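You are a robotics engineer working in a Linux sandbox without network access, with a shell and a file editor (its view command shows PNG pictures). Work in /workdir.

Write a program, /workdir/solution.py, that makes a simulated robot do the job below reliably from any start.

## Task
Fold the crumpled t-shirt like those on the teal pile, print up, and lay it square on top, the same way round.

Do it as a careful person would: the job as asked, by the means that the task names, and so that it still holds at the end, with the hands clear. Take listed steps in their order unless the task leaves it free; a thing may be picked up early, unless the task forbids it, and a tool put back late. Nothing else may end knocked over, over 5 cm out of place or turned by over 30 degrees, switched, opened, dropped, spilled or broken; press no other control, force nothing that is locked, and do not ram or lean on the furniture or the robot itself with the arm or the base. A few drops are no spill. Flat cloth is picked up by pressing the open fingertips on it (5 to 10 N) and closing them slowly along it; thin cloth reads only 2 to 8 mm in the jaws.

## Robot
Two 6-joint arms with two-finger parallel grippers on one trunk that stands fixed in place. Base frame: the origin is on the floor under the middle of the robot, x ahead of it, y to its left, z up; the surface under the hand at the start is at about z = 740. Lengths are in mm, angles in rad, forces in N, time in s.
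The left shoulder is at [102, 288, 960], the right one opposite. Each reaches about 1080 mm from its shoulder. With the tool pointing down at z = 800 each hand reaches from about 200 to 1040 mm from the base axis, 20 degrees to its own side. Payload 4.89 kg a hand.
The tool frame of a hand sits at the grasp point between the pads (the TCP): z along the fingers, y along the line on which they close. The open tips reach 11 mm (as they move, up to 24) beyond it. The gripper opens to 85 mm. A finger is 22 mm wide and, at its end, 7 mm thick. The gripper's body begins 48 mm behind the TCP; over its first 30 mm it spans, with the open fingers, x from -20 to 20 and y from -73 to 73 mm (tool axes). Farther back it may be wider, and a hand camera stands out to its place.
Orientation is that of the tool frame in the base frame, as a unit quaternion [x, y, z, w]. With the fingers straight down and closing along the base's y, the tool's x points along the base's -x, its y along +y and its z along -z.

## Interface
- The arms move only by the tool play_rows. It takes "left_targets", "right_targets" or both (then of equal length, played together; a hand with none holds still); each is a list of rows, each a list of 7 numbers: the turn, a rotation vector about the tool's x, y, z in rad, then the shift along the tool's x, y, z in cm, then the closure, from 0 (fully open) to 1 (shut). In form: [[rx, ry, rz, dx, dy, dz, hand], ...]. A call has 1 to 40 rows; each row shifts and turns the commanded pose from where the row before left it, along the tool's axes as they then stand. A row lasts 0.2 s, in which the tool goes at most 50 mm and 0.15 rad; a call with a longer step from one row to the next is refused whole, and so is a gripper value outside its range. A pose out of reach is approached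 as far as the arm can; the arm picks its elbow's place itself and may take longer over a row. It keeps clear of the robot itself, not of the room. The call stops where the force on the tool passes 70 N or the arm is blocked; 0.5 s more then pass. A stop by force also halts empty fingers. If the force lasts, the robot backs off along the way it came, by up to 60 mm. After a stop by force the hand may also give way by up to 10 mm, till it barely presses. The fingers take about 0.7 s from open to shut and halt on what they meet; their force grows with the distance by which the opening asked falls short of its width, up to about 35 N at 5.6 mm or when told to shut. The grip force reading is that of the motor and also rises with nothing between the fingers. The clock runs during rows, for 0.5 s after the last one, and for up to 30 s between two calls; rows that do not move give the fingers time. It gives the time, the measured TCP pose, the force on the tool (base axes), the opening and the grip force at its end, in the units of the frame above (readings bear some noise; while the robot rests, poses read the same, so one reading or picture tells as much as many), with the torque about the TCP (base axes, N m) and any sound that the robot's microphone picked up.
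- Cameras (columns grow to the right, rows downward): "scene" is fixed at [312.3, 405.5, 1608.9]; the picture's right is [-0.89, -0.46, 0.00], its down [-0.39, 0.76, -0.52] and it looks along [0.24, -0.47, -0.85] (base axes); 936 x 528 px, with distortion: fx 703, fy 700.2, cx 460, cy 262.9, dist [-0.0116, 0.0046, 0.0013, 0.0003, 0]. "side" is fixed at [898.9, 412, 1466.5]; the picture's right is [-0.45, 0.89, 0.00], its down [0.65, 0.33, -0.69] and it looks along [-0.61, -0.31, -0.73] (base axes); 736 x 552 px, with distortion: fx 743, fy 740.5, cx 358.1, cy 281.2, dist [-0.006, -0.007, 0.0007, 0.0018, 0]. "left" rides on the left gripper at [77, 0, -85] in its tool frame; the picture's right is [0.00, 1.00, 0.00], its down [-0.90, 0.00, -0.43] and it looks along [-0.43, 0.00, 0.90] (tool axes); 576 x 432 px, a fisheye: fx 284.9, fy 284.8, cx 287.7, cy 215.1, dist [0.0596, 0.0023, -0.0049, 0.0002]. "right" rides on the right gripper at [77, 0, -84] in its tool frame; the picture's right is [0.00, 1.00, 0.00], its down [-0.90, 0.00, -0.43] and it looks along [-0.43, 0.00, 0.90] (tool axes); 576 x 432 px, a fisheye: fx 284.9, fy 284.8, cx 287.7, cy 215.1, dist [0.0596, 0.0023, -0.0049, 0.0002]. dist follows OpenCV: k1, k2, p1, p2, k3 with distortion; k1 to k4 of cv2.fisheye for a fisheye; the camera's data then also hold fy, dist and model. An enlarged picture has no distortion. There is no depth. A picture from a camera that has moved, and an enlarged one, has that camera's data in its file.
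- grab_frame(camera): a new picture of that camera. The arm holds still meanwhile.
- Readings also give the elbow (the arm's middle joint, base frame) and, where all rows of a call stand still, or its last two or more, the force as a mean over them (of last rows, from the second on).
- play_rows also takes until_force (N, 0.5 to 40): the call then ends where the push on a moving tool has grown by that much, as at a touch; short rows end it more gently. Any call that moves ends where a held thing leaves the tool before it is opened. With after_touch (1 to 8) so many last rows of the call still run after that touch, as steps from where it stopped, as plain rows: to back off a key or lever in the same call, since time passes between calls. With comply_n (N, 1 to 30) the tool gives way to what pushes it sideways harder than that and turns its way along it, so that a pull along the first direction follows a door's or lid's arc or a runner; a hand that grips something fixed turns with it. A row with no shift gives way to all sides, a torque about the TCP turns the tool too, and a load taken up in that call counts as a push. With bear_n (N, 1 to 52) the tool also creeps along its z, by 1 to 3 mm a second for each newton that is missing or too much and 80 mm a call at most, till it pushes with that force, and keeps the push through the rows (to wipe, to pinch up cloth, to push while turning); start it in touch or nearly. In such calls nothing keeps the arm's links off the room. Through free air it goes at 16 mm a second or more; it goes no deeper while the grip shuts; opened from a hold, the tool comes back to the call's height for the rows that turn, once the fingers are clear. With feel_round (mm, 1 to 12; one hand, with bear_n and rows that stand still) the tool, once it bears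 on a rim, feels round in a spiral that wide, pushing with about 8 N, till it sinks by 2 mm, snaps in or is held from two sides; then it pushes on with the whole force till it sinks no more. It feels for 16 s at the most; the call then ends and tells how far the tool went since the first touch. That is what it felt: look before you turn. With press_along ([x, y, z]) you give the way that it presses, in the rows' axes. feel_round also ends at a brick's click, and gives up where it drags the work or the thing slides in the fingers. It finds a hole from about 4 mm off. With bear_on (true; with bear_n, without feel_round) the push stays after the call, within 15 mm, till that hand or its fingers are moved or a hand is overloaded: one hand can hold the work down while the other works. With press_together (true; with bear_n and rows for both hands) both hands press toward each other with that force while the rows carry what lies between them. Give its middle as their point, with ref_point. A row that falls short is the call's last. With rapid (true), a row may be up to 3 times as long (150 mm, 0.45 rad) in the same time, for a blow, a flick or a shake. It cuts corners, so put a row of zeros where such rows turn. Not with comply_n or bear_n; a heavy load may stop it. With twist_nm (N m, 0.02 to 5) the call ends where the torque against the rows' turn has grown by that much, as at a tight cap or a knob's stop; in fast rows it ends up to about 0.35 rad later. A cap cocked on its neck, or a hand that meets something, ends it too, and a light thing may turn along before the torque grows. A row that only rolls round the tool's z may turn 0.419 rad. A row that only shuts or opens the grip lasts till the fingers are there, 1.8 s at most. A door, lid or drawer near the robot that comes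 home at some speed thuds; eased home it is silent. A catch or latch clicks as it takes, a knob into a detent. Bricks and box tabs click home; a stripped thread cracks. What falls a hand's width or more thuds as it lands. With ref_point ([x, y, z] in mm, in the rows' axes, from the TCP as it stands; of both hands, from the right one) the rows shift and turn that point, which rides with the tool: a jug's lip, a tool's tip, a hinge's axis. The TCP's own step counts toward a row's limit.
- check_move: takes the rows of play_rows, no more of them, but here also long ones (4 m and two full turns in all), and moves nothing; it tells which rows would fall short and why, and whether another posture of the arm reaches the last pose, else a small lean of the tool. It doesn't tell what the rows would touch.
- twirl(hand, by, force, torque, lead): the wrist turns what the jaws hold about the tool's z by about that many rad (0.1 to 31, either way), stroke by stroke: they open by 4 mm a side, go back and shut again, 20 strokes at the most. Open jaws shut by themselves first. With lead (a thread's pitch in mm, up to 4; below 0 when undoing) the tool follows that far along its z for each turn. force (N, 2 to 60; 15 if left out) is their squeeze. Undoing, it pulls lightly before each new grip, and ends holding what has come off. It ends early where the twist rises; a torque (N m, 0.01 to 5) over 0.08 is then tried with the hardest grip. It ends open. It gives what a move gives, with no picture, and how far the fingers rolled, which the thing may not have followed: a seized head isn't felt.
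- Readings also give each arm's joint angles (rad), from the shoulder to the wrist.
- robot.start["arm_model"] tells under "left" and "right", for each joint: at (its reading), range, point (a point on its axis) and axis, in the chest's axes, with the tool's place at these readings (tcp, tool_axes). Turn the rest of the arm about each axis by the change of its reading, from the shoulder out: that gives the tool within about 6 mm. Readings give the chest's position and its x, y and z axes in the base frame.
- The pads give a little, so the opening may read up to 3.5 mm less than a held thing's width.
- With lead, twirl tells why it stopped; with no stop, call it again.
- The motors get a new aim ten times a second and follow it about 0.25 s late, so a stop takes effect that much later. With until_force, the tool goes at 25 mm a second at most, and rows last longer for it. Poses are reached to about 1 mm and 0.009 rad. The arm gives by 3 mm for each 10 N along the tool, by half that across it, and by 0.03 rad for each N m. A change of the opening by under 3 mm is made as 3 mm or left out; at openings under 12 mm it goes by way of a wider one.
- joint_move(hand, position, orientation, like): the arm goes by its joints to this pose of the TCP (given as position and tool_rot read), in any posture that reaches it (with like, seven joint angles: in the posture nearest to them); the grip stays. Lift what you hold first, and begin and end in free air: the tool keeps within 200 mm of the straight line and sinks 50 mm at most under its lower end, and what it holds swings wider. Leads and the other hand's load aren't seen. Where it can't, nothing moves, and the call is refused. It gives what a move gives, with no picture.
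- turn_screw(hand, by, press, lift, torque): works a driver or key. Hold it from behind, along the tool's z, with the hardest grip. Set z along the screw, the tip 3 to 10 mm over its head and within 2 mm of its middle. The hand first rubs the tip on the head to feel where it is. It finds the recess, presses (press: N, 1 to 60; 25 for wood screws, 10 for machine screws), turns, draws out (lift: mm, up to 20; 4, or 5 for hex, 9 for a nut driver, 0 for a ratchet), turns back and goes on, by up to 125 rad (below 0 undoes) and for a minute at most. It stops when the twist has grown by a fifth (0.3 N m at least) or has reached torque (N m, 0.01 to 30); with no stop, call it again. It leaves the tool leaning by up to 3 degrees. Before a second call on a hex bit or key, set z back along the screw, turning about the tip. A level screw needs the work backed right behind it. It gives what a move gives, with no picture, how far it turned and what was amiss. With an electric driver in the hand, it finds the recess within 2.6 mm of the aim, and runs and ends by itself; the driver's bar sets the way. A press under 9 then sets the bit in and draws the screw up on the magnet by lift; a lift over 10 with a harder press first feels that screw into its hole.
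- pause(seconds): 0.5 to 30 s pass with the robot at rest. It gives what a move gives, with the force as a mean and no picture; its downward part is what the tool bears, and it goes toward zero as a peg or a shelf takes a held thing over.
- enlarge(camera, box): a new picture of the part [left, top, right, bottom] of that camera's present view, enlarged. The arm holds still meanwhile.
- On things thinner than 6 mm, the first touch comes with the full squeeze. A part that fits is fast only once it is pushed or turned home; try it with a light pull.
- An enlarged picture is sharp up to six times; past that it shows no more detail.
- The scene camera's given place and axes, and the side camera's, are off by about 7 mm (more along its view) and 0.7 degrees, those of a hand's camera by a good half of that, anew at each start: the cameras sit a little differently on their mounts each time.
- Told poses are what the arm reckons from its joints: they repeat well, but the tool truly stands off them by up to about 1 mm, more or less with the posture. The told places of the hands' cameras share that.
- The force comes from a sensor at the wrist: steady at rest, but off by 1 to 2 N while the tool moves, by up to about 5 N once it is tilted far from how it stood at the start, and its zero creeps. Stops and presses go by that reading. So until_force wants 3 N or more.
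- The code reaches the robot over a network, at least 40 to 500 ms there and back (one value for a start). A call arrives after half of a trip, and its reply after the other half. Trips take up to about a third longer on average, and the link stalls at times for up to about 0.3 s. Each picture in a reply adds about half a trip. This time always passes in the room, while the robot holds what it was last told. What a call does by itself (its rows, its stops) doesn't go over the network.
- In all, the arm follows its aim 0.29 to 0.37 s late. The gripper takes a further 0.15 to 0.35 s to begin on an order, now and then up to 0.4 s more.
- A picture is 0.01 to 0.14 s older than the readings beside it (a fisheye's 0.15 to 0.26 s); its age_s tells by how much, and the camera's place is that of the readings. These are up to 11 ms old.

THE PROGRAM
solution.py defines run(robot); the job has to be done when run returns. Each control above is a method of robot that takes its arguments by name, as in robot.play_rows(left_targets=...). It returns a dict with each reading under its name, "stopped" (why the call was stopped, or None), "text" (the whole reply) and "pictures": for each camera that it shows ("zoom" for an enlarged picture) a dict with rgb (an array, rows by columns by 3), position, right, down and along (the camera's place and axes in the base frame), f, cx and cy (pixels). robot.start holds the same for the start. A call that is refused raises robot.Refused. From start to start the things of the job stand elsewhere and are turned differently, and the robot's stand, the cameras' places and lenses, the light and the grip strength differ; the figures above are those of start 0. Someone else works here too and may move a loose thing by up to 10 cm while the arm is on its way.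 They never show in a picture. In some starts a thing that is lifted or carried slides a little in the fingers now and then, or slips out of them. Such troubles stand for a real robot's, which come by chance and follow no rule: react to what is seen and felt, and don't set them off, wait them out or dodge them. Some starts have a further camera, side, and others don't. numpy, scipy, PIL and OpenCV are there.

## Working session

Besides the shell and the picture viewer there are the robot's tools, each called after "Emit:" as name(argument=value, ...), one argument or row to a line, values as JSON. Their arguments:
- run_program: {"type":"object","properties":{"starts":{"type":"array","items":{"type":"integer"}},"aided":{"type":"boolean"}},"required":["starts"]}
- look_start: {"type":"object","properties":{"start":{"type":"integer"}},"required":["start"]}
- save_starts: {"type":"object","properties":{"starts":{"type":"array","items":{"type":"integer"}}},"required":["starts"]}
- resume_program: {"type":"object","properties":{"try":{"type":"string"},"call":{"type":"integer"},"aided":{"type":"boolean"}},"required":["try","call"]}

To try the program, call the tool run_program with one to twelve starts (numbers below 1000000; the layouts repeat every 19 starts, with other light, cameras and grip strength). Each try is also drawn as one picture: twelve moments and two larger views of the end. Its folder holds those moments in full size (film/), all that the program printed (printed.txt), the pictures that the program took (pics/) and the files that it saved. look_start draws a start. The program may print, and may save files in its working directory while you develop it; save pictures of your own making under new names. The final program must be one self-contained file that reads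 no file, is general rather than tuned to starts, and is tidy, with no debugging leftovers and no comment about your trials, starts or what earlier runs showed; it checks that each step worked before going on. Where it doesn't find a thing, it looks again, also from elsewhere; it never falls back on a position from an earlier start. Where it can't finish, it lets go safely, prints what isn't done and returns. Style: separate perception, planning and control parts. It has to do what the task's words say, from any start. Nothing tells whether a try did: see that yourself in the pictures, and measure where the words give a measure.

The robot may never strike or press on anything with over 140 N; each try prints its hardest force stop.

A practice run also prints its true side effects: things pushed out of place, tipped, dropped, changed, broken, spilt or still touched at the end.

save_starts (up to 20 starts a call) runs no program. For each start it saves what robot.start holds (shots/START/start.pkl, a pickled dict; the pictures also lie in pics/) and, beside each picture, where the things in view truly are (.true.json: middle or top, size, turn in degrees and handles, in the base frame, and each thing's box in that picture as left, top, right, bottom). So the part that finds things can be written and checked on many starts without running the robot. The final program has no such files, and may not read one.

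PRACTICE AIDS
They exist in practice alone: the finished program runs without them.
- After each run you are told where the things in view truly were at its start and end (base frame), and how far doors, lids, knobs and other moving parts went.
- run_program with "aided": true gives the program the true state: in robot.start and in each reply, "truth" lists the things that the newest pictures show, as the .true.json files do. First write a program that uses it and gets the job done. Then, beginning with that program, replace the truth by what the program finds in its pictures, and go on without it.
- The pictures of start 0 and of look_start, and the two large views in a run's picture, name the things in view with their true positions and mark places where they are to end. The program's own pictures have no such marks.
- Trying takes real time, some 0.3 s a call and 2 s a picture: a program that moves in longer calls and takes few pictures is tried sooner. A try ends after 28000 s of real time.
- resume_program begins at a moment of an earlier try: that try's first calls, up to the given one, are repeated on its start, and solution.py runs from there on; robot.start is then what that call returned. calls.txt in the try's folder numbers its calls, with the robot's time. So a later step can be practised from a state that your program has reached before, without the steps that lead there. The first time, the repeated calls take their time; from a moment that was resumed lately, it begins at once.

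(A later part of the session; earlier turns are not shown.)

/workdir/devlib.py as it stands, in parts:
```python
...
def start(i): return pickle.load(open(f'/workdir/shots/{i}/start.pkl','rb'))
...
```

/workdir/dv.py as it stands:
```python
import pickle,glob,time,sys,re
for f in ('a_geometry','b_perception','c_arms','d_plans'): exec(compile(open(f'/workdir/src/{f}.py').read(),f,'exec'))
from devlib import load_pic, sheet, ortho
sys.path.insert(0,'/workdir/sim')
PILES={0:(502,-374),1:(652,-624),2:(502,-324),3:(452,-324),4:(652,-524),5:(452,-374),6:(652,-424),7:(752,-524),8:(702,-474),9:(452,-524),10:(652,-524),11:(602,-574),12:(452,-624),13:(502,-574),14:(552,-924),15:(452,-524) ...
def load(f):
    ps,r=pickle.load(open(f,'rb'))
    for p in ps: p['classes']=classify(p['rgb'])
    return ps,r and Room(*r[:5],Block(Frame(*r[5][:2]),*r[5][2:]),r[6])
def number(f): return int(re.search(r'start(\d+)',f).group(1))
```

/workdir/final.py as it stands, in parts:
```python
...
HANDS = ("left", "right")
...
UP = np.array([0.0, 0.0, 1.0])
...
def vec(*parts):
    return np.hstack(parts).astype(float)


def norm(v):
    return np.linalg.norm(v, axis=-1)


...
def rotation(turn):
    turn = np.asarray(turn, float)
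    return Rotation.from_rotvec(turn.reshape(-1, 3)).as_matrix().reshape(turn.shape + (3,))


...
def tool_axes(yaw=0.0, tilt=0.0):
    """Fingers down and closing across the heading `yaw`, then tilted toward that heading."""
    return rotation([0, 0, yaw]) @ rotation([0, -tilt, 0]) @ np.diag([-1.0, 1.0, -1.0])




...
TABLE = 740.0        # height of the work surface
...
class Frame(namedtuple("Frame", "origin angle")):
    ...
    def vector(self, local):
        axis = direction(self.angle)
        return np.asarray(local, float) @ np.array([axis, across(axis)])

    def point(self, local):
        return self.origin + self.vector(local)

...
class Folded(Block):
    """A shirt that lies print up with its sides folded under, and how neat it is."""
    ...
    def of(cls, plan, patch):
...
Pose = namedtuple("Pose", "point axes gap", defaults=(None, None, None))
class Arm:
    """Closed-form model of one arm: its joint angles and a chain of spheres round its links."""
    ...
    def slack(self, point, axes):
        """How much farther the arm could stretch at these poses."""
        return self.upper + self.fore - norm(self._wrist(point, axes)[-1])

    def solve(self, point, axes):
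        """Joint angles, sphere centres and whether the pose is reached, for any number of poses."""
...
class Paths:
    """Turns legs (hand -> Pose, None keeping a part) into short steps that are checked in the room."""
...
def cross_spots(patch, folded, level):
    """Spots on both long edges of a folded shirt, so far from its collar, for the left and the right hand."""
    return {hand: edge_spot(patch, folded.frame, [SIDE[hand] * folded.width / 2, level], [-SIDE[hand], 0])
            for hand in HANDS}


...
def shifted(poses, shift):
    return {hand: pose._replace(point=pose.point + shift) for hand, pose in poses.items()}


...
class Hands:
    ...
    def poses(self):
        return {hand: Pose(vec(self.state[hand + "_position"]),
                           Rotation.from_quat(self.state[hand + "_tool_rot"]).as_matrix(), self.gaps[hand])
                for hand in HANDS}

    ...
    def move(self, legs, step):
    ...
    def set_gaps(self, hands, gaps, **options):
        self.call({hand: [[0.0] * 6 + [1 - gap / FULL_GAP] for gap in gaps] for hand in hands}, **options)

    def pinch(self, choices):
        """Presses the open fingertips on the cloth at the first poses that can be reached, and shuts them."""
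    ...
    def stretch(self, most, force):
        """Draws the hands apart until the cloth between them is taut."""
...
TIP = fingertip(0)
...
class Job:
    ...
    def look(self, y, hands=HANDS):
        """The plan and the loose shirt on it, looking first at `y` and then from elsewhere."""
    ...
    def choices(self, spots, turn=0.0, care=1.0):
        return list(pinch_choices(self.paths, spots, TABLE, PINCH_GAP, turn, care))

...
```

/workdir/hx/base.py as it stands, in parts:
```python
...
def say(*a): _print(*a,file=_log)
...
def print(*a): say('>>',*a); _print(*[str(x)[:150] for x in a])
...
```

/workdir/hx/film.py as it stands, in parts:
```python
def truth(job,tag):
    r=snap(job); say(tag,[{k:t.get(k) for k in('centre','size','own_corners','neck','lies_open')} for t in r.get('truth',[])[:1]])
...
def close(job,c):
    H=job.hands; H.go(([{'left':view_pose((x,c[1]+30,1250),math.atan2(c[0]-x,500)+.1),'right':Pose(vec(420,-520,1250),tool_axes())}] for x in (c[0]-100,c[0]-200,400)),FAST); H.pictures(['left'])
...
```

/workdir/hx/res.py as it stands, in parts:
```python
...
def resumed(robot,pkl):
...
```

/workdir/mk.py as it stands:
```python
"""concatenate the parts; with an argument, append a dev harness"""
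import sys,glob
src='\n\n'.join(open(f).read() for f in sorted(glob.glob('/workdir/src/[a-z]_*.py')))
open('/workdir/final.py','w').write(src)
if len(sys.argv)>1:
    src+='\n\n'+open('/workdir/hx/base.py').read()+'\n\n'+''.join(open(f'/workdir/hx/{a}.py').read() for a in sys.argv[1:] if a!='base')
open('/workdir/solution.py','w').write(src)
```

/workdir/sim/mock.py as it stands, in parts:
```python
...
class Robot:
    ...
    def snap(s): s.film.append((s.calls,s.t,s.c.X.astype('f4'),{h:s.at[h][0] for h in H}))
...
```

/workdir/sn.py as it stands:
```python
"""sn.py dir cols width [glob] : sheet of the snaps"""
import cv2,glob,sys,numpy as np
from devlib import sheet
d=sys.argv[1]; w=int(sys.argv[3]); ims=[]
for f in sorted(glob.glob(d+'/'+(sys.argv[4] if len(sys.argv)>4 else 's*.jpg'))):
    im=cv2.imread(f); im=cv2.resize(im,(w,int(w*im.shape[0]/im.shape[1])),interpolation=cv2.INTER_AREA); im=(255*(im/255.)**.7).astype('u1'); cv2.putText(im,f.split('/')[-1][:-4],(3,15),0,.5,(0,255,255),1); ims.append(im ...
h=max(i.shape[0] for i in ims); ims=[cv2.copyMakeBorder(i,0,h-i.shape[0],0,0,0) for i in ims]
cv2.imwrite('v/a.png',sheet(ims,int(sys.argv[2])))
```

View /workdir/v/a.png

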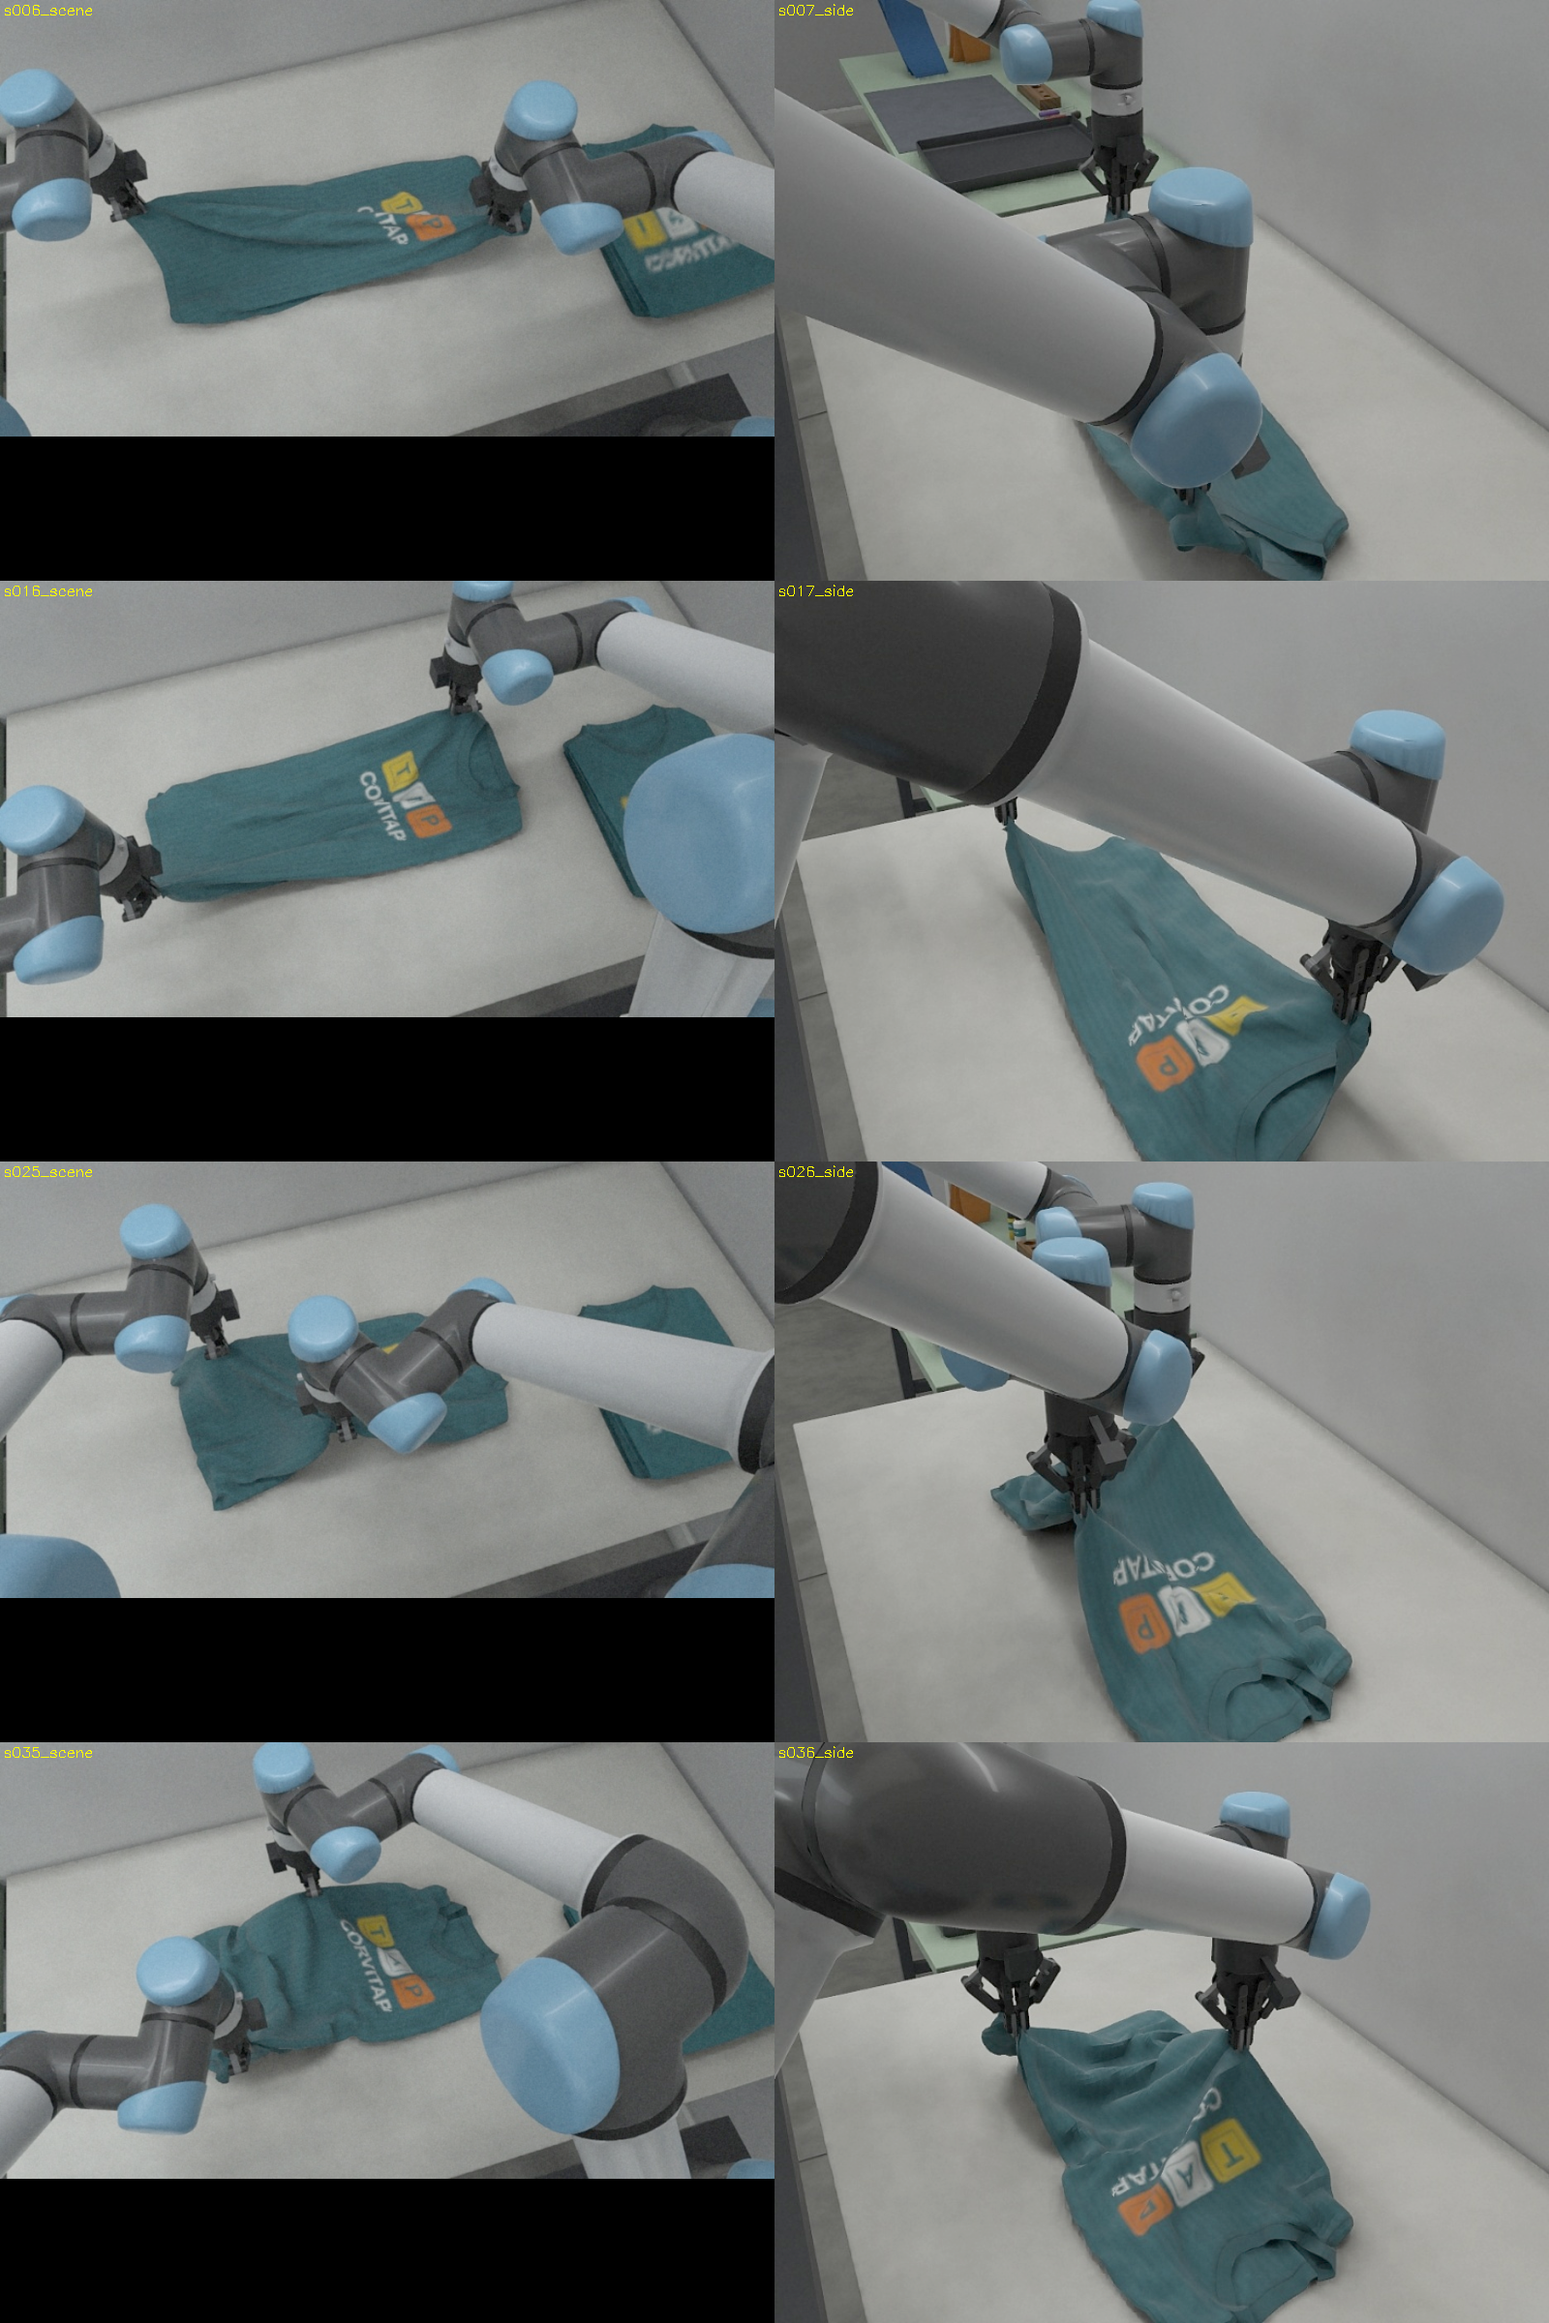

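```bash
cd /workdir && cat > t_tow.py <<'EOF'
from dv import *
st=pickle.load(open('shots/12/start.pkl','rb')); P=Paths(st)
ys=np.arange(-700,701,50)
def ok(far,xc,y,z,span=245,show=False):
    sol={}
    for h in HANDS:
        x=xc+(span/2 if h==far else -span/2)
        tx,ty,yaw=(a.ravel() for a in np.meshgrid(np.arange(-3,6)*.2,np.arange(-5,6)*.2,[0]))
        axes=rotation(np.c_[ty,-tx,0*tx])@tool_axes(0)
        pts=vec(x,y,z)-24*axes[...,2]
        j,sp,r=P.arms[h].solve(pts,axes); r&=(P.arms[h].slack(pts,axes)>15)&((sp[...,2]-Arm.RADII).min(-1)>745)
        sol[h]=sp[r],np.hypot(tx,ty)[r],np.c_[tx,ty][r]
    (a,ca,ta),(b,cb,tb)=sol['left'],sol['right']
    if not len(a) or not len(b): return ' -'
    ap=(norm(a[:,None,4:,None]-b[None,:,None,4:])-Arm.RADII[4:,None]-Arm.RADII[4:]).min((2,3))
    c=np.where(ap>32,np.maximum(ca[:,None],cb),9)
    return ' x' if c.min()==9 else f'{c.min()*10:2.0f}'
print(' '*16,' '.join(f'{y//10:3d}' for y in ys))
for far in HANDS:
    for xc in (480,560,650,750):
        for z in (745,980): print(f'{far:5s} x{xc} z{z} ',' '.join(' '+ok(far,xc,y,z) for y in ys))
EOF
OMP_NUM_THREADS=1 python3 t_tow.py
```

```text
                 -70 -65 -60 -55 -50 -45 -40 -35 -30 -25 -20 -15 -10  -5   0   5  10  15  20  25  30  35  40  45  50  55  60  65  70
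left  x480 z745    -   -   -   -   -   6   4   2   0   0   0   0   0   0   0   0   0   0   0   0   0   0   0   2   3   4   -   -   -
left  x480 z980    -   -   -   -   9   6   4   3   2   2   0   0   0   0   0   0   0   0   0   0   0   2   2   3   4   6   8   -   -
left  x560 z745    -   -   -   -   -   -   6   4   3   2   0   0   0   0   0   0   0   0   0   0   0   0   0   2   4   6   -   -   -
left  x560 z980    -   -   -   -   -   9   7   6   4   3   2   0   0   0   0   0   0   0   0   0   0   2   2   4   6   7  11   -   -
left  x650 z745    -   -   -   -   -   -   -   7   6   3   2   2   0   0   0   0   0   0   0   0   0   0   2   4   6   -   -   -   -
left  x650 z980    -   -   -   -   -   -  10   8   6   4   4   3   2   0   0   0   0   0   0   0   0   2   4   4   7  10   -   -   -
left  x750 z745    -   -   -   -   -   -   -   -   -   7   6   4   3   2   2   0   0   0   0   0   2   3   4   6   -   -   -   -   -
left  x750 z980    -   -   -   -   -   -   -   -  11   8   7   6   4   3   3   2   2   0   0   2   3   4   6   7  10   -   -   -   -
right x480 z745    -   -   -   4   3   2   0   0   0   0   0   0   0   0   0   0   0   0   0   0   0   2   4   6   -   -   -   -   -
right x480 z980    -   -   8   6   4   3   2   2   0   0   0   0   0   0   0   0   0   0   0   2   2   3   4   6   9   -   -   -   -
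right x560 z745    -   -   -   6   4   2   0   0   0   0   0   0   0   0   0   0   0   0   0   2   3   4   6   -   -   -   -   -   -
right x560 z980    -   -  11   7   6   4   2   2   0   0   0   0   0   0   0   0   0   0   2   3   4   6   7   9   -   -   -   -   -
right x650 z745    -   -   -   -   6   4   2   0   0   0   0   0   0   0   0   0   0   2   2   3   6   7   -   -   -   -   -   -   -
right x650 z980    -   -   -  10   7   6   4   2   0   0   0   0   0   0   0   0   2   3   4   4   6   8  10   -   -   -   -   -   -
right x750 z745    -   -   -   -   -   6   4   3   2   0   0   0   0   0   2   2   3   4   6   7   -   -   -   -   -   -   -   -   -
right x750 z980    -   -   -   -  10   7   6   4   3   2   0   0   2   2   3   3   4   6   7   8  11   -   -   -   -   -   -   -   -
```

```bash
cd /workdir && cat > hx/exp8.py <<'EOF'
def run(robot):
    job,plan,patch=resumed(robot,'013_start12/p021.pkl'); H=job.hands
    f=Folded.of(plan,patch); fr=f.frame; L=368
    spots=cross_spots(patch,f,L); say(spots)
    H.pinch(p for _,p in job.choices(spots,care=4))
    way=fr.vector([0,1]); H.move([shifted(H.poses(),25*UP)],25); H.stretch(f.width,2.5); p0=H.poses()
    at=lambda s,h:{k:Pose(vec(p.point[:2]+s*way,TABLE+TIP+h),p.axes) for k,p in p0.items()}
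    for legs in ([at(30,120),at(110,190)],[at(230,190)],[at(340,180)],[at(480,16)]):
        H.move(legs,46); snap(job); snap(job,'side')
    H.set_gaps(HANDS,[30]); H.move([at(520,16),at(540,70)],30)
    plan,patch=job.look(200); Folded.of(plan,patch); truth(job,'packet'); close(job,patch.centre)
EOF
python3 mk.py res film exp8
```

```text
(no output)
```

Emit:
resume_program(
  try="013_start12",
  call=63,
  aided=true,
)

```text
start 12: the program crashed; ended at 138 s after 12 calls; force stops 0; side effects: shop tee is still touched; picture: runs/018_start12/film.png
truly, at the start (base frame, mm): teal t-shirt middle [535.0, -89.0, 781.0], its own corners (two of the hem, then the upper outer ends) [[395.0, -59.0, 742.0], [533.0, -71.0, 741.0], [457.0, -174.0, 743.0], [458.0, -17.0, 741.0]], the middle of its top edge [675.0, -84.0, 749.0], 13% lying open; folded teal t-shirt middle [452.0, -624.0, 769.0], turned -89.0 degrees; folded teal t-shirt middle [469.0, -619.0, 749.0], turned -91.0 degrees
truly, at the end (base frame, mm): teal t-shirt middle [602.0, 184.0, 801.0], its own corners (two of the hem, then the upper outer ends) [[659.0, 289.0, 742.0], [507.0, 229.0, 752.0], [638.0, 110.0, 746.0], [594.0, 191.0, 741.0]], the middle of its top edge [636.0, -22.0, 742.0], 26% lying open
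Traceback (most recent call last):
  File "solution.py", line 1290, in run
    H.move(legs,46); snap(job); snap(job,'side')
    ~~~~~~^^^^^^^^^
  File "solution.py", line 1274, in move
    _om_(s,legs,step)
    ~~~~^^^^^^^^^^^^^
  File "solution.py", line 834, in move
    tracks, held = self.paths.thin(self.paths.tracks(self.poses(), legs), step), self.holding()
                                   ~~~~~~~~~~~~~~~~~^^^^^^^^^^^^^^^^^^^^
  File "solution.py", line 1238, in _tracks
    try: return _ot(s,now,legs)
                ~~~^^^^^^^^^^^^
  File "solution.py", line 567, in tracks
    self.check(tracks)
    ~~~~~~~~~~^^^^^^^^
  File "solution.py", line 582, in check
    raise Trouble("the arms would meet")
<run_path>.Trouble: the arms would meet
```

```bash
cd /workdir && cut -c1-250 runs/018_start12/log.txt | tail -n +2; cp $(ls runs/018_start12/pics/*left.png | tail -1) /tmp/l.png; python3 -c "
import cv2; cv2.imwrite('runs/018_start12/s999.jpg',cv2.imread('/tmp/l.png'))"; python3 sn.py runs/018_start12 4 400
```

```text
folded [586. -27.] -0.1 w 271 l 653 off 5 jut 9 box 0.93
{'left': Spot(point=array([704.38648049,  14.01167519]), closing=array([-0.00188978, -0.99999821])), 'right': Spot(point=array([467.91495754,  14.45855513]), closing=array([0.00188978, 0.99999821]))}
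#1 pinch n6 real 9 clk 119.8  l[709, 15, 793] F[1.7, -1.2, 0.1] gap 48.4 gf 0.0 r[465, 14, 789] F[0.4, 0.2, 0.8] gap 48.4 gf 0.1
#2 pinch n2 real 15 clk 121.0  l[710, 14, 770] F[1.8, -1.6, 0.8] gap 48.4 gf 0.0 r[468, 14, 768] F[0.2, -0.2, 1.3] gap 48.4 gf 0.0
#3 pinch n3 real 75 clk 128.5  l[709, 14, 768] F[0.2, -0.9, 7.3] gap 4.3 gf 22.7 r[468, 14, 768] F[0.5, 0.6, 7.4] gap 6.0 gf 4.9
#4 pinch/tighten n2 real 96 clk 130.9  r[468, 14, 770] F[0.5, -0.2, 2.5] gap 3.6 gf 23.1
#5  n2 real 104 clk 132.1  l[709, 14, 790] F[1.2, -1.6, -0.3] gap 4.0 gf 22.8 r[468, 14, 790] F[0.1, 0.1, 0.2] gap 3.1 gf 22.9
#6 stretch n1 real 113 clk 133.5  l[724, 14, 791] F[0.1, -1.3, 0.2] gap 4.0 gf 23.0 r[453, 14, 792] F[1.5, 0.4, 0.9] gap 3.1 gf 23.1
#7  n5 real 125 clk 135.2  l[725, 124, 954] F[-0.6, -2.2, -0.2] gap 4.0 gf 22.7 r[454, 124, 953] F[1.0, -0.3, 0.7] gap 3.1 gf 22.7
#10  n3 real 139 clk 137.3  l[725, 245, 954] F[0.4, -1.9, -0.8] gap 4.0 gf 22.6 r[453, 244, 955] F[1.2, -0.4, 0.4] gap 3.1 gf 22.9ls: cannot access 'runs/018_start12/pics/*left.png': No such file or directory
cp: missing destination file operand after '/tmp/l.png'
Try 'cp --help' for more information.
[ WARN:0@0.006] global loadsave.cpp:275 findDecoder imread_('/tmp/l.png'): can't open/read file: check file path/integrity
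Traceback (most recent call last):
  File "<string>", line 2, in <module>
    import cv2; cv2.imwrite('runs/018_start12/s999.jpg',cv2.imread('/tmp/l.png'))
                ~~~~~~~~~~~^^^^^^^^^^^^^^^^^^^^^^^^^^^^^^^^^^^^^^^^^^^^^^^^^^^^^^
cv2.error: OpenCV(4.12.0) /io/opencv/modules/imgcodecs/src/loadsave.cpp:1146: error: (-215:Assertion failed) !_img.empty() in function 'imwrite'
```

View /workdir/v/a.png

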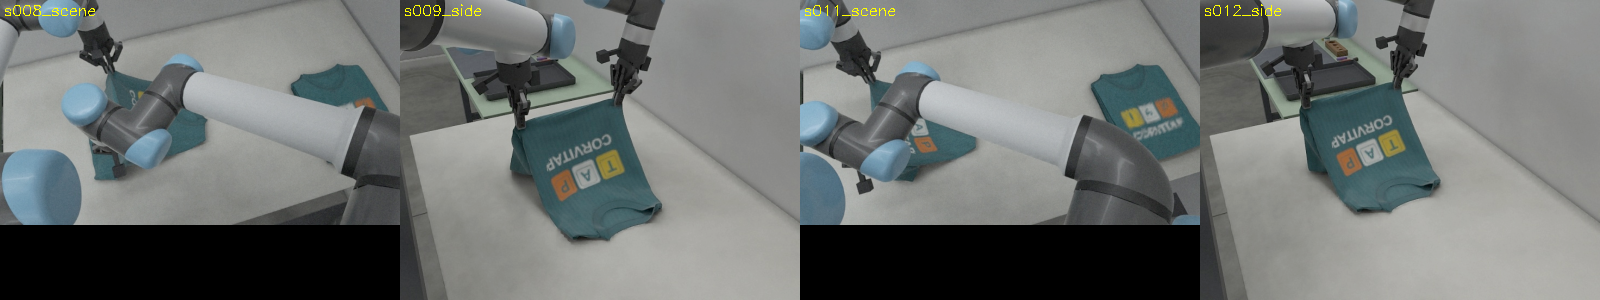

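```bash
cd /workdir; ls; wc -l src/*.py hx/*.py; cat hx/exp8.py
```

```text
__pycache__
devlib.py
dv.py
e1.py
ed.py
ex.py
final.py
hx
kin.py
lk.py
loc
loc.py
mk.py
pics
runs
shots
sim
sm.sh
sn.py
solution.py
src
start0
t2.py
t3.py
t4.py
t5.py
t6.py
t_arm.py
t_tow.py
v
vz.py
xp.py
   72 src/a_geometry.py
  354 src/b_perception.py
  167 src/c_arms.py
  196 src/d_plans.py
  131 src/e_control.py
  256 src/f_job.py
   58 hx/base.py
   36 hx/exp1.py
   19 hx/exp2.py
   24 hx/exp3.py
   22 hx/exp4.py
   14 hx/exp5.py
   27 hx/exp6.py
   18 hx/exp7.py
   11 hx/exp8.py
   16 hx/film.py
   18 hx/pile.py
   22 hx/push.py
   17 hx/res.py
    1 hx/short.py
    4 hx/survey.py
 1483 total
def run(robot):
    job,plan,patch=resumed(robot,'013_start12/p021.pkl'); H=job.hands
    f=Folded.of(plan,patch); fr=f.frame; L=368
    spots=cross_spots(patch,f,L); say(spots)
    H.pinch(p for _,p in job.choices(spots,care=4))
    way=fr.vector([0,1]); H.move([shifted(H.poses(),25*UP)],25); H.stretch(f.width,2.5); p0=H.poses()
    at=lambda s,h:{k:Pose(vec(p.point[:2]+s*way,TABLE+TIP+h),p.axes) for k,p in p0.items()}
    for legs in ([at(30,120),at(110,190)],[at(230,190)],[at(340,180)],[at(480,16)]):
        H.move(legs,46); snap(job); snap(job,'side')
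    H.set_gaps(HANDS,[30]); H.move([at(520,16),at(540,70)],30)
    plan,patch=job.look(200); Folded.of(plan,patch); truth(job,'packet'); close(job,patch.centre)
```

```bash
cd /workdir; cat src/a_geometry.py src/c_arms.py
```

```text
import itertools
import math
from collections import Counter, namedtuple

import cv2
import numpy as np
from scipy import ndimage as ndi
from scipy.spatial.transform import Rotation

HANDS = ("left", "right")
SIDE = {"left": 1, "right": -1}
OTHER = {"left": "right", "right": "left"}
UP = np.array([0.0, 0.0, 1.0])
FULL_GAP = 85.0


class Trouble(Exception):
    """A step cannot be planned or did not work."""


# --------------------------------------------------------------------------
# Geometry
# --------------------------------------------------------------------------

def vec(*parts):
    return np.hstack(parts).astype(float)


def norm(v):
    return np.linalg.norm(v, axis=-1)


def unit(v):
    return v / np.maximum(norm(v), 1e-9)[..., None]


def dot(a, b):
    return (a * b).sum(-1)


def heading(v):
    return math.atan2(v[1], v[0])


def direction(angle):
    return np.array([math.cos(angle), math.sin(angle)])


def across(v):
    """The plane vector a quarter turn to the left of v."""
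    return np.stack([-v[..., 1], v[..., 0]], -1)


def wrap(angle, period=2 * math.pi):
    return (angle + period / 2) % period - period / 2


def rotation(turn):
    turn = np.asarray(turn, float)
    return Rotation.from_rotvec(turn.reshape(-1, 3)).as_matrix().reshape(turn.shape + (3,))


def turn_between(first, second):
    """The rotation vector from one orientation to another, in the axes of the first."""
    change = np.swapaxes(first, -1, -2) @ second
    return Rotation.from_matrix(change.reshape(-1, 3, 3)).as_rotvec().reshape(change.shape[:-1])


def tool_axes(yaw=0.0, tilt=0.0):
    """Fingers down and closing across the heading `yaw`, then tilted toward that heading."""
    return rotation([0, 0, yaw]) @ rotation([0, -tilt, 0]) @ np.diag([-1.0, 1.0, -1.0])


# --------------------------------------------------------------------------
# Planning: arm paths
# --------------------------------------------------------------------------

Pose = namedtuple("Pose", "point axes gap", defaults=(None, None, None))


class Arm:
    """Closed-form model of one arm: its joint angles and a chain of spheres round its links."""

    HAND_SPHERES = np.array([[0, 52, -55, 20], [0, -52, -55, 20], [80, 0, -100, 20],
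                             [0, 0, -110, 45], [0, 0, -175, 45], [0, 0, -242, 55]], float)
    RADII = np.r_[[65] * 4, [58] * 2, [45] * 4, [55] * 2, HAND_SPHERES[:, 3]]

    def __init__(self, start, hand):
        model = start["arm_model"][hand]
        real = norm(np.array(model["axis"])) > 0.5
        points, axes = np.array(model["point"])[real], np.array(model["axis"])[real]
        links = norm(np.cross(np.diff(points, axis=0), axes[1]))
        self.side = SIDE[hand]
        self.limits = np.array(model["range"])[real]
        self.base = np.array(start["chest position"]) + points[0] @ np.array(start["chest axes"])
        self.upper, self.fore = links[1], links[2]
        self.offset = abs((points[4] - points[0]) @ axes[1])
        self.wrist = abs((points[5] - points[4]) @ axes[4])
        self.hand = (model["tcp"] - points[4]) @ model["tool_axes"][2]

    def _wrist(self, point, axes):
        """The arm's plane (outward, sideways), the wrist's offset and the forearm's end."""
        fingers = axes[..., 2]
        centre = point - self.hand * fingers - self.base
        radius = np.maximum(norm(centre[..., :2]), self.offset + 1)
        pan = np.arctan2(centre[..., 1], centre[..., 0]) + self.side * np.arcsin(self.offset / radius)
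        outward = np.stack([np.cos(pan), np.sin(pan), 0 * pan], -1)
        sideways = np.cross(UP, outward)
        link = unit(np.cross(fingers, sideways))
        end = centre - self.wrist * link + self.side * self.offset * sideways
        return pan, outward, sideways, link, end

    def slack(self, point, axes):
        """How much farther the arm could stretch at these poses."""
        return self.upper + self.fore - norm(self._wrist(point, axes)[-1])

    def solve(self, point, axes):
        """Joint angles, sphere centres and whether the pose is reached, for any number of poses."""
        pan, outward, sideways, link, end = self._wrist(point, axes)
        span = norm(end)
        elbow = np.arccos(np.clip((span ** 2 - self.upper ** 2 - self.fore ** 2)
                                  / (2 * self.upper * self.fore), -1, 1))
        lift = (np.arctan2(dot(end, outward), end[..., 2])
                - np.arctan2(self.fore * np.sin(elbow), self.upper + self.fore * np.cos(elbow)))
        bend = lift + elbow - np.arctan2(-link[..., 2], dot(link, outward))
        swing = np.arccos(np.clip(-self.side * dot(axes[..., 2], sideways), -1, 1))
        roll = -self.side * np.arctan2(dot(np.cross(-link, axes[..., 0]), axes[..., 2]),
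                                       dot(-link, axes[..., 0]))
        joints = np.stack([-self.side * pan, lift, elbow, bend, swing, roll], -1)
        reached = (np.all((joints > self.limits[:, 0] + 0.04) & (joints < self.limits[:, 1] - 0.04), -1)
                   & (span < self.upper + self.fore - 6) & (span > 175) & (np.sin(swing) > 0.25))
        upper = self.upper * (np.sin(lift)[..., None] * outward + np.cos(lift)[..., None] * UP)
        inward = -self.side * self.offset * sideways
        chain = ([inward + upper * t for t in (0.1, 0.4, 0.7, 1)] + [upper + inward / 2]
                 + [upper + (end - upper) * t for t in (0, 0.2, 0.4, 0.6, 0.8, 1)] + [end + inward])
        hand = point[..., None, :] + self.HAND_SPHERES[:, :3] @ np.swapaxes(axes, -1, -2)
        return joints, np.concatenate([self.base + np.stack(chain, -2), hand], -2), reached

    def lean(self, points, axes):
        """The orientations, leant outward just as far as reaching the points needs."""
        angles = np.linspace(0, 1.7, 35)
        hinge = unit(np.cross(points - self.base, UP))
        leant = rotation(hinge[:, None] * angles[:, None]) @ axes[:, None]
        slacks = np.maximum.accumulate(self.slack(points[:, None], leant), axis=1)
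        needed = [np.interp(20, row[:row.argmax() + 1], angles[:row.argmax() + 1]) for row in slacks]
        return rotation(hinge * np.array(needed)[:, None]) @ axes


class Paths:
    """Turns legs (hand -> Pose, None keeping a part) into short steps that are checked in the room."""

    def __init__(self, start):
        self.arms = {hand: Arm(start, hand) for hand in HANDS}
        self.room = None

    def clearance(self, spheres):
        """The least distance of an arm from the table, the pile and the walls."""
        room, (x, y, z) = self.room, np.moveaxis(spheres, -1, 0)
        if room is None:
            return np.full(x.shape[:-1], np.inf)
        from_pile = np.maximum(room.pile.distance(spheres[..., :2]), z - room.pile_top)
        gaps = np.minimum.reduce([z - room.height, room.back - x, y - room.right, from_pile])
        return (gaps - Arm.RADII).min(-1)

    def feasible(self, hand, point, axes):
        joints, spheres, reached = self.arms[hand].solve(point, axes)
        return joints, reached & (self.clearance(spheres) > 8)

    def in_view(self, hand, poses):
        """Chains of spheres round what a hand's camera sees of the robot: its fingers and the other arm."""
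        own, other = poses[hand], poses[OTHER[hand]]
        fingers = [np.c_[own.point + np.array([[0, side * 47, 9], [0, side * 56, -30]]) @ own.axes.T, [13, 16]]
                   for side in (1, -1)]
        arm = np.c_[self.arms[OTHER[hand]].solve(other.point, other.axes)[1], Arm.RADII]
        return fingers + [np.vstack([arm[:12], arm[:11:-1], vec(other.point, 45)])]

    def first(self, now, options):
        """The first list of legs that the arms can follow from the poses `now`; None if there is none."""
        for legs in options:
            try:
                self.tracks(now, legs)
                return legs
            except Trouble:
                continue
        return None

    def tracks(self, now, legs):
        """Close-set poses for both hands from their poses `now` through the legs."""
        dense = {hand: [[part] for part in now[hand]] for hand in HANDS}
        for leg in legs:
            moves = {}
            for hand in HANDS:
                first = Pose(*(parts[-1] for parts in dense[hand]))
                last = Pose(*(a if b is None else b for a, b in zip(first, leg.get(hand, Pose()))))
                moves[hand] = first, last, turn_between(first.axes, last.axes)
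            count = int(max(max(norm(b.point - a.point) / 15, norm(turn) / 0.05)
                            for a, b, turn in moves.values())) + 1
            share = np.arange(1, count + 1)[:, None] / count
            for hand, (first, last, turn) in moves.items():
                dense[hand][0].extend(first.point + (last.point - first.point) * share)
                dense[hand][1].extend(first.axes @ rotation(turn * share))
                dense[hand][2].extend([last.gap] * count)
        tracks = {}
        for hand, parts in dense.items():
            points, axes, gaps = map(np.array, parts)
            if np.ptp(points, axis=0).any():
                axes[1:] = self.arms[hand].lean(points[1:], axes[1:])
            tracks[hand] = Pose(points, axes, gaps)
        self.check(tracks)
        return tracks

    def check(self, tracks):
        """A path may leave a tight spot, but it may not enter one."""
        spheres = {}
        for hand, track in tracks.items():
            joints, spheres[hand], reached = self.arms[hand].solve(track.point, track.axes)
            if (~reached[1:] & reached[:-1]).any() or abs(np.diff(joints, axis=0)).max() > 1:
                raise Trouble(f"the {hand} hand cannot reach that far")
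            clear = self.clearance(spheres[hand])
            if clear.min() < min(5, clear[0] - 3):
                raise Trouble(f"the {hand} arm would touch the room")
        apart = norm(spheres["left"][:, :, None] - spheres["right"][:, None]) - Arm.RADII[:, None] - Arm.RADII
        if apart.min() < min(30, apart[0].min() - 3):
            raise Trouble("the arms would meet")

    @staticmethod
    def thin(tracks, step):
        """The tracks in even rows of at most `step` mm."""
        turns = {hand: turn_between(t.axes[:-1], t.axes[1:]) for hand, t in tracks.items()}
        cost = np.max([np.maximum(norm(np.diff(t.point, axis=0)) / step, norm(turns[hand]) / (0.0029 * step))
                       for hand, t in tracks.items()], axis=0)
        total = np.r_[0, np.cumsum(cost + 1e-6)]
        marks = np.interp(np.linspace(0, total[-1], math.ceil(total[-1]) + 1), total, np.arange(len(total)))
        index = np.minimum(marks.astype(int), len(cost) - 1)
        share = (marks - index)[:, None]
        return {hand: Pose(t.point[index] * (1 - share) + t.point[index + 1] * share,
                           t.axes[index] @ rotation(turns[hand][index] * share), t.gap[index + 1])
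                for hand, t in tracks.items()}
```

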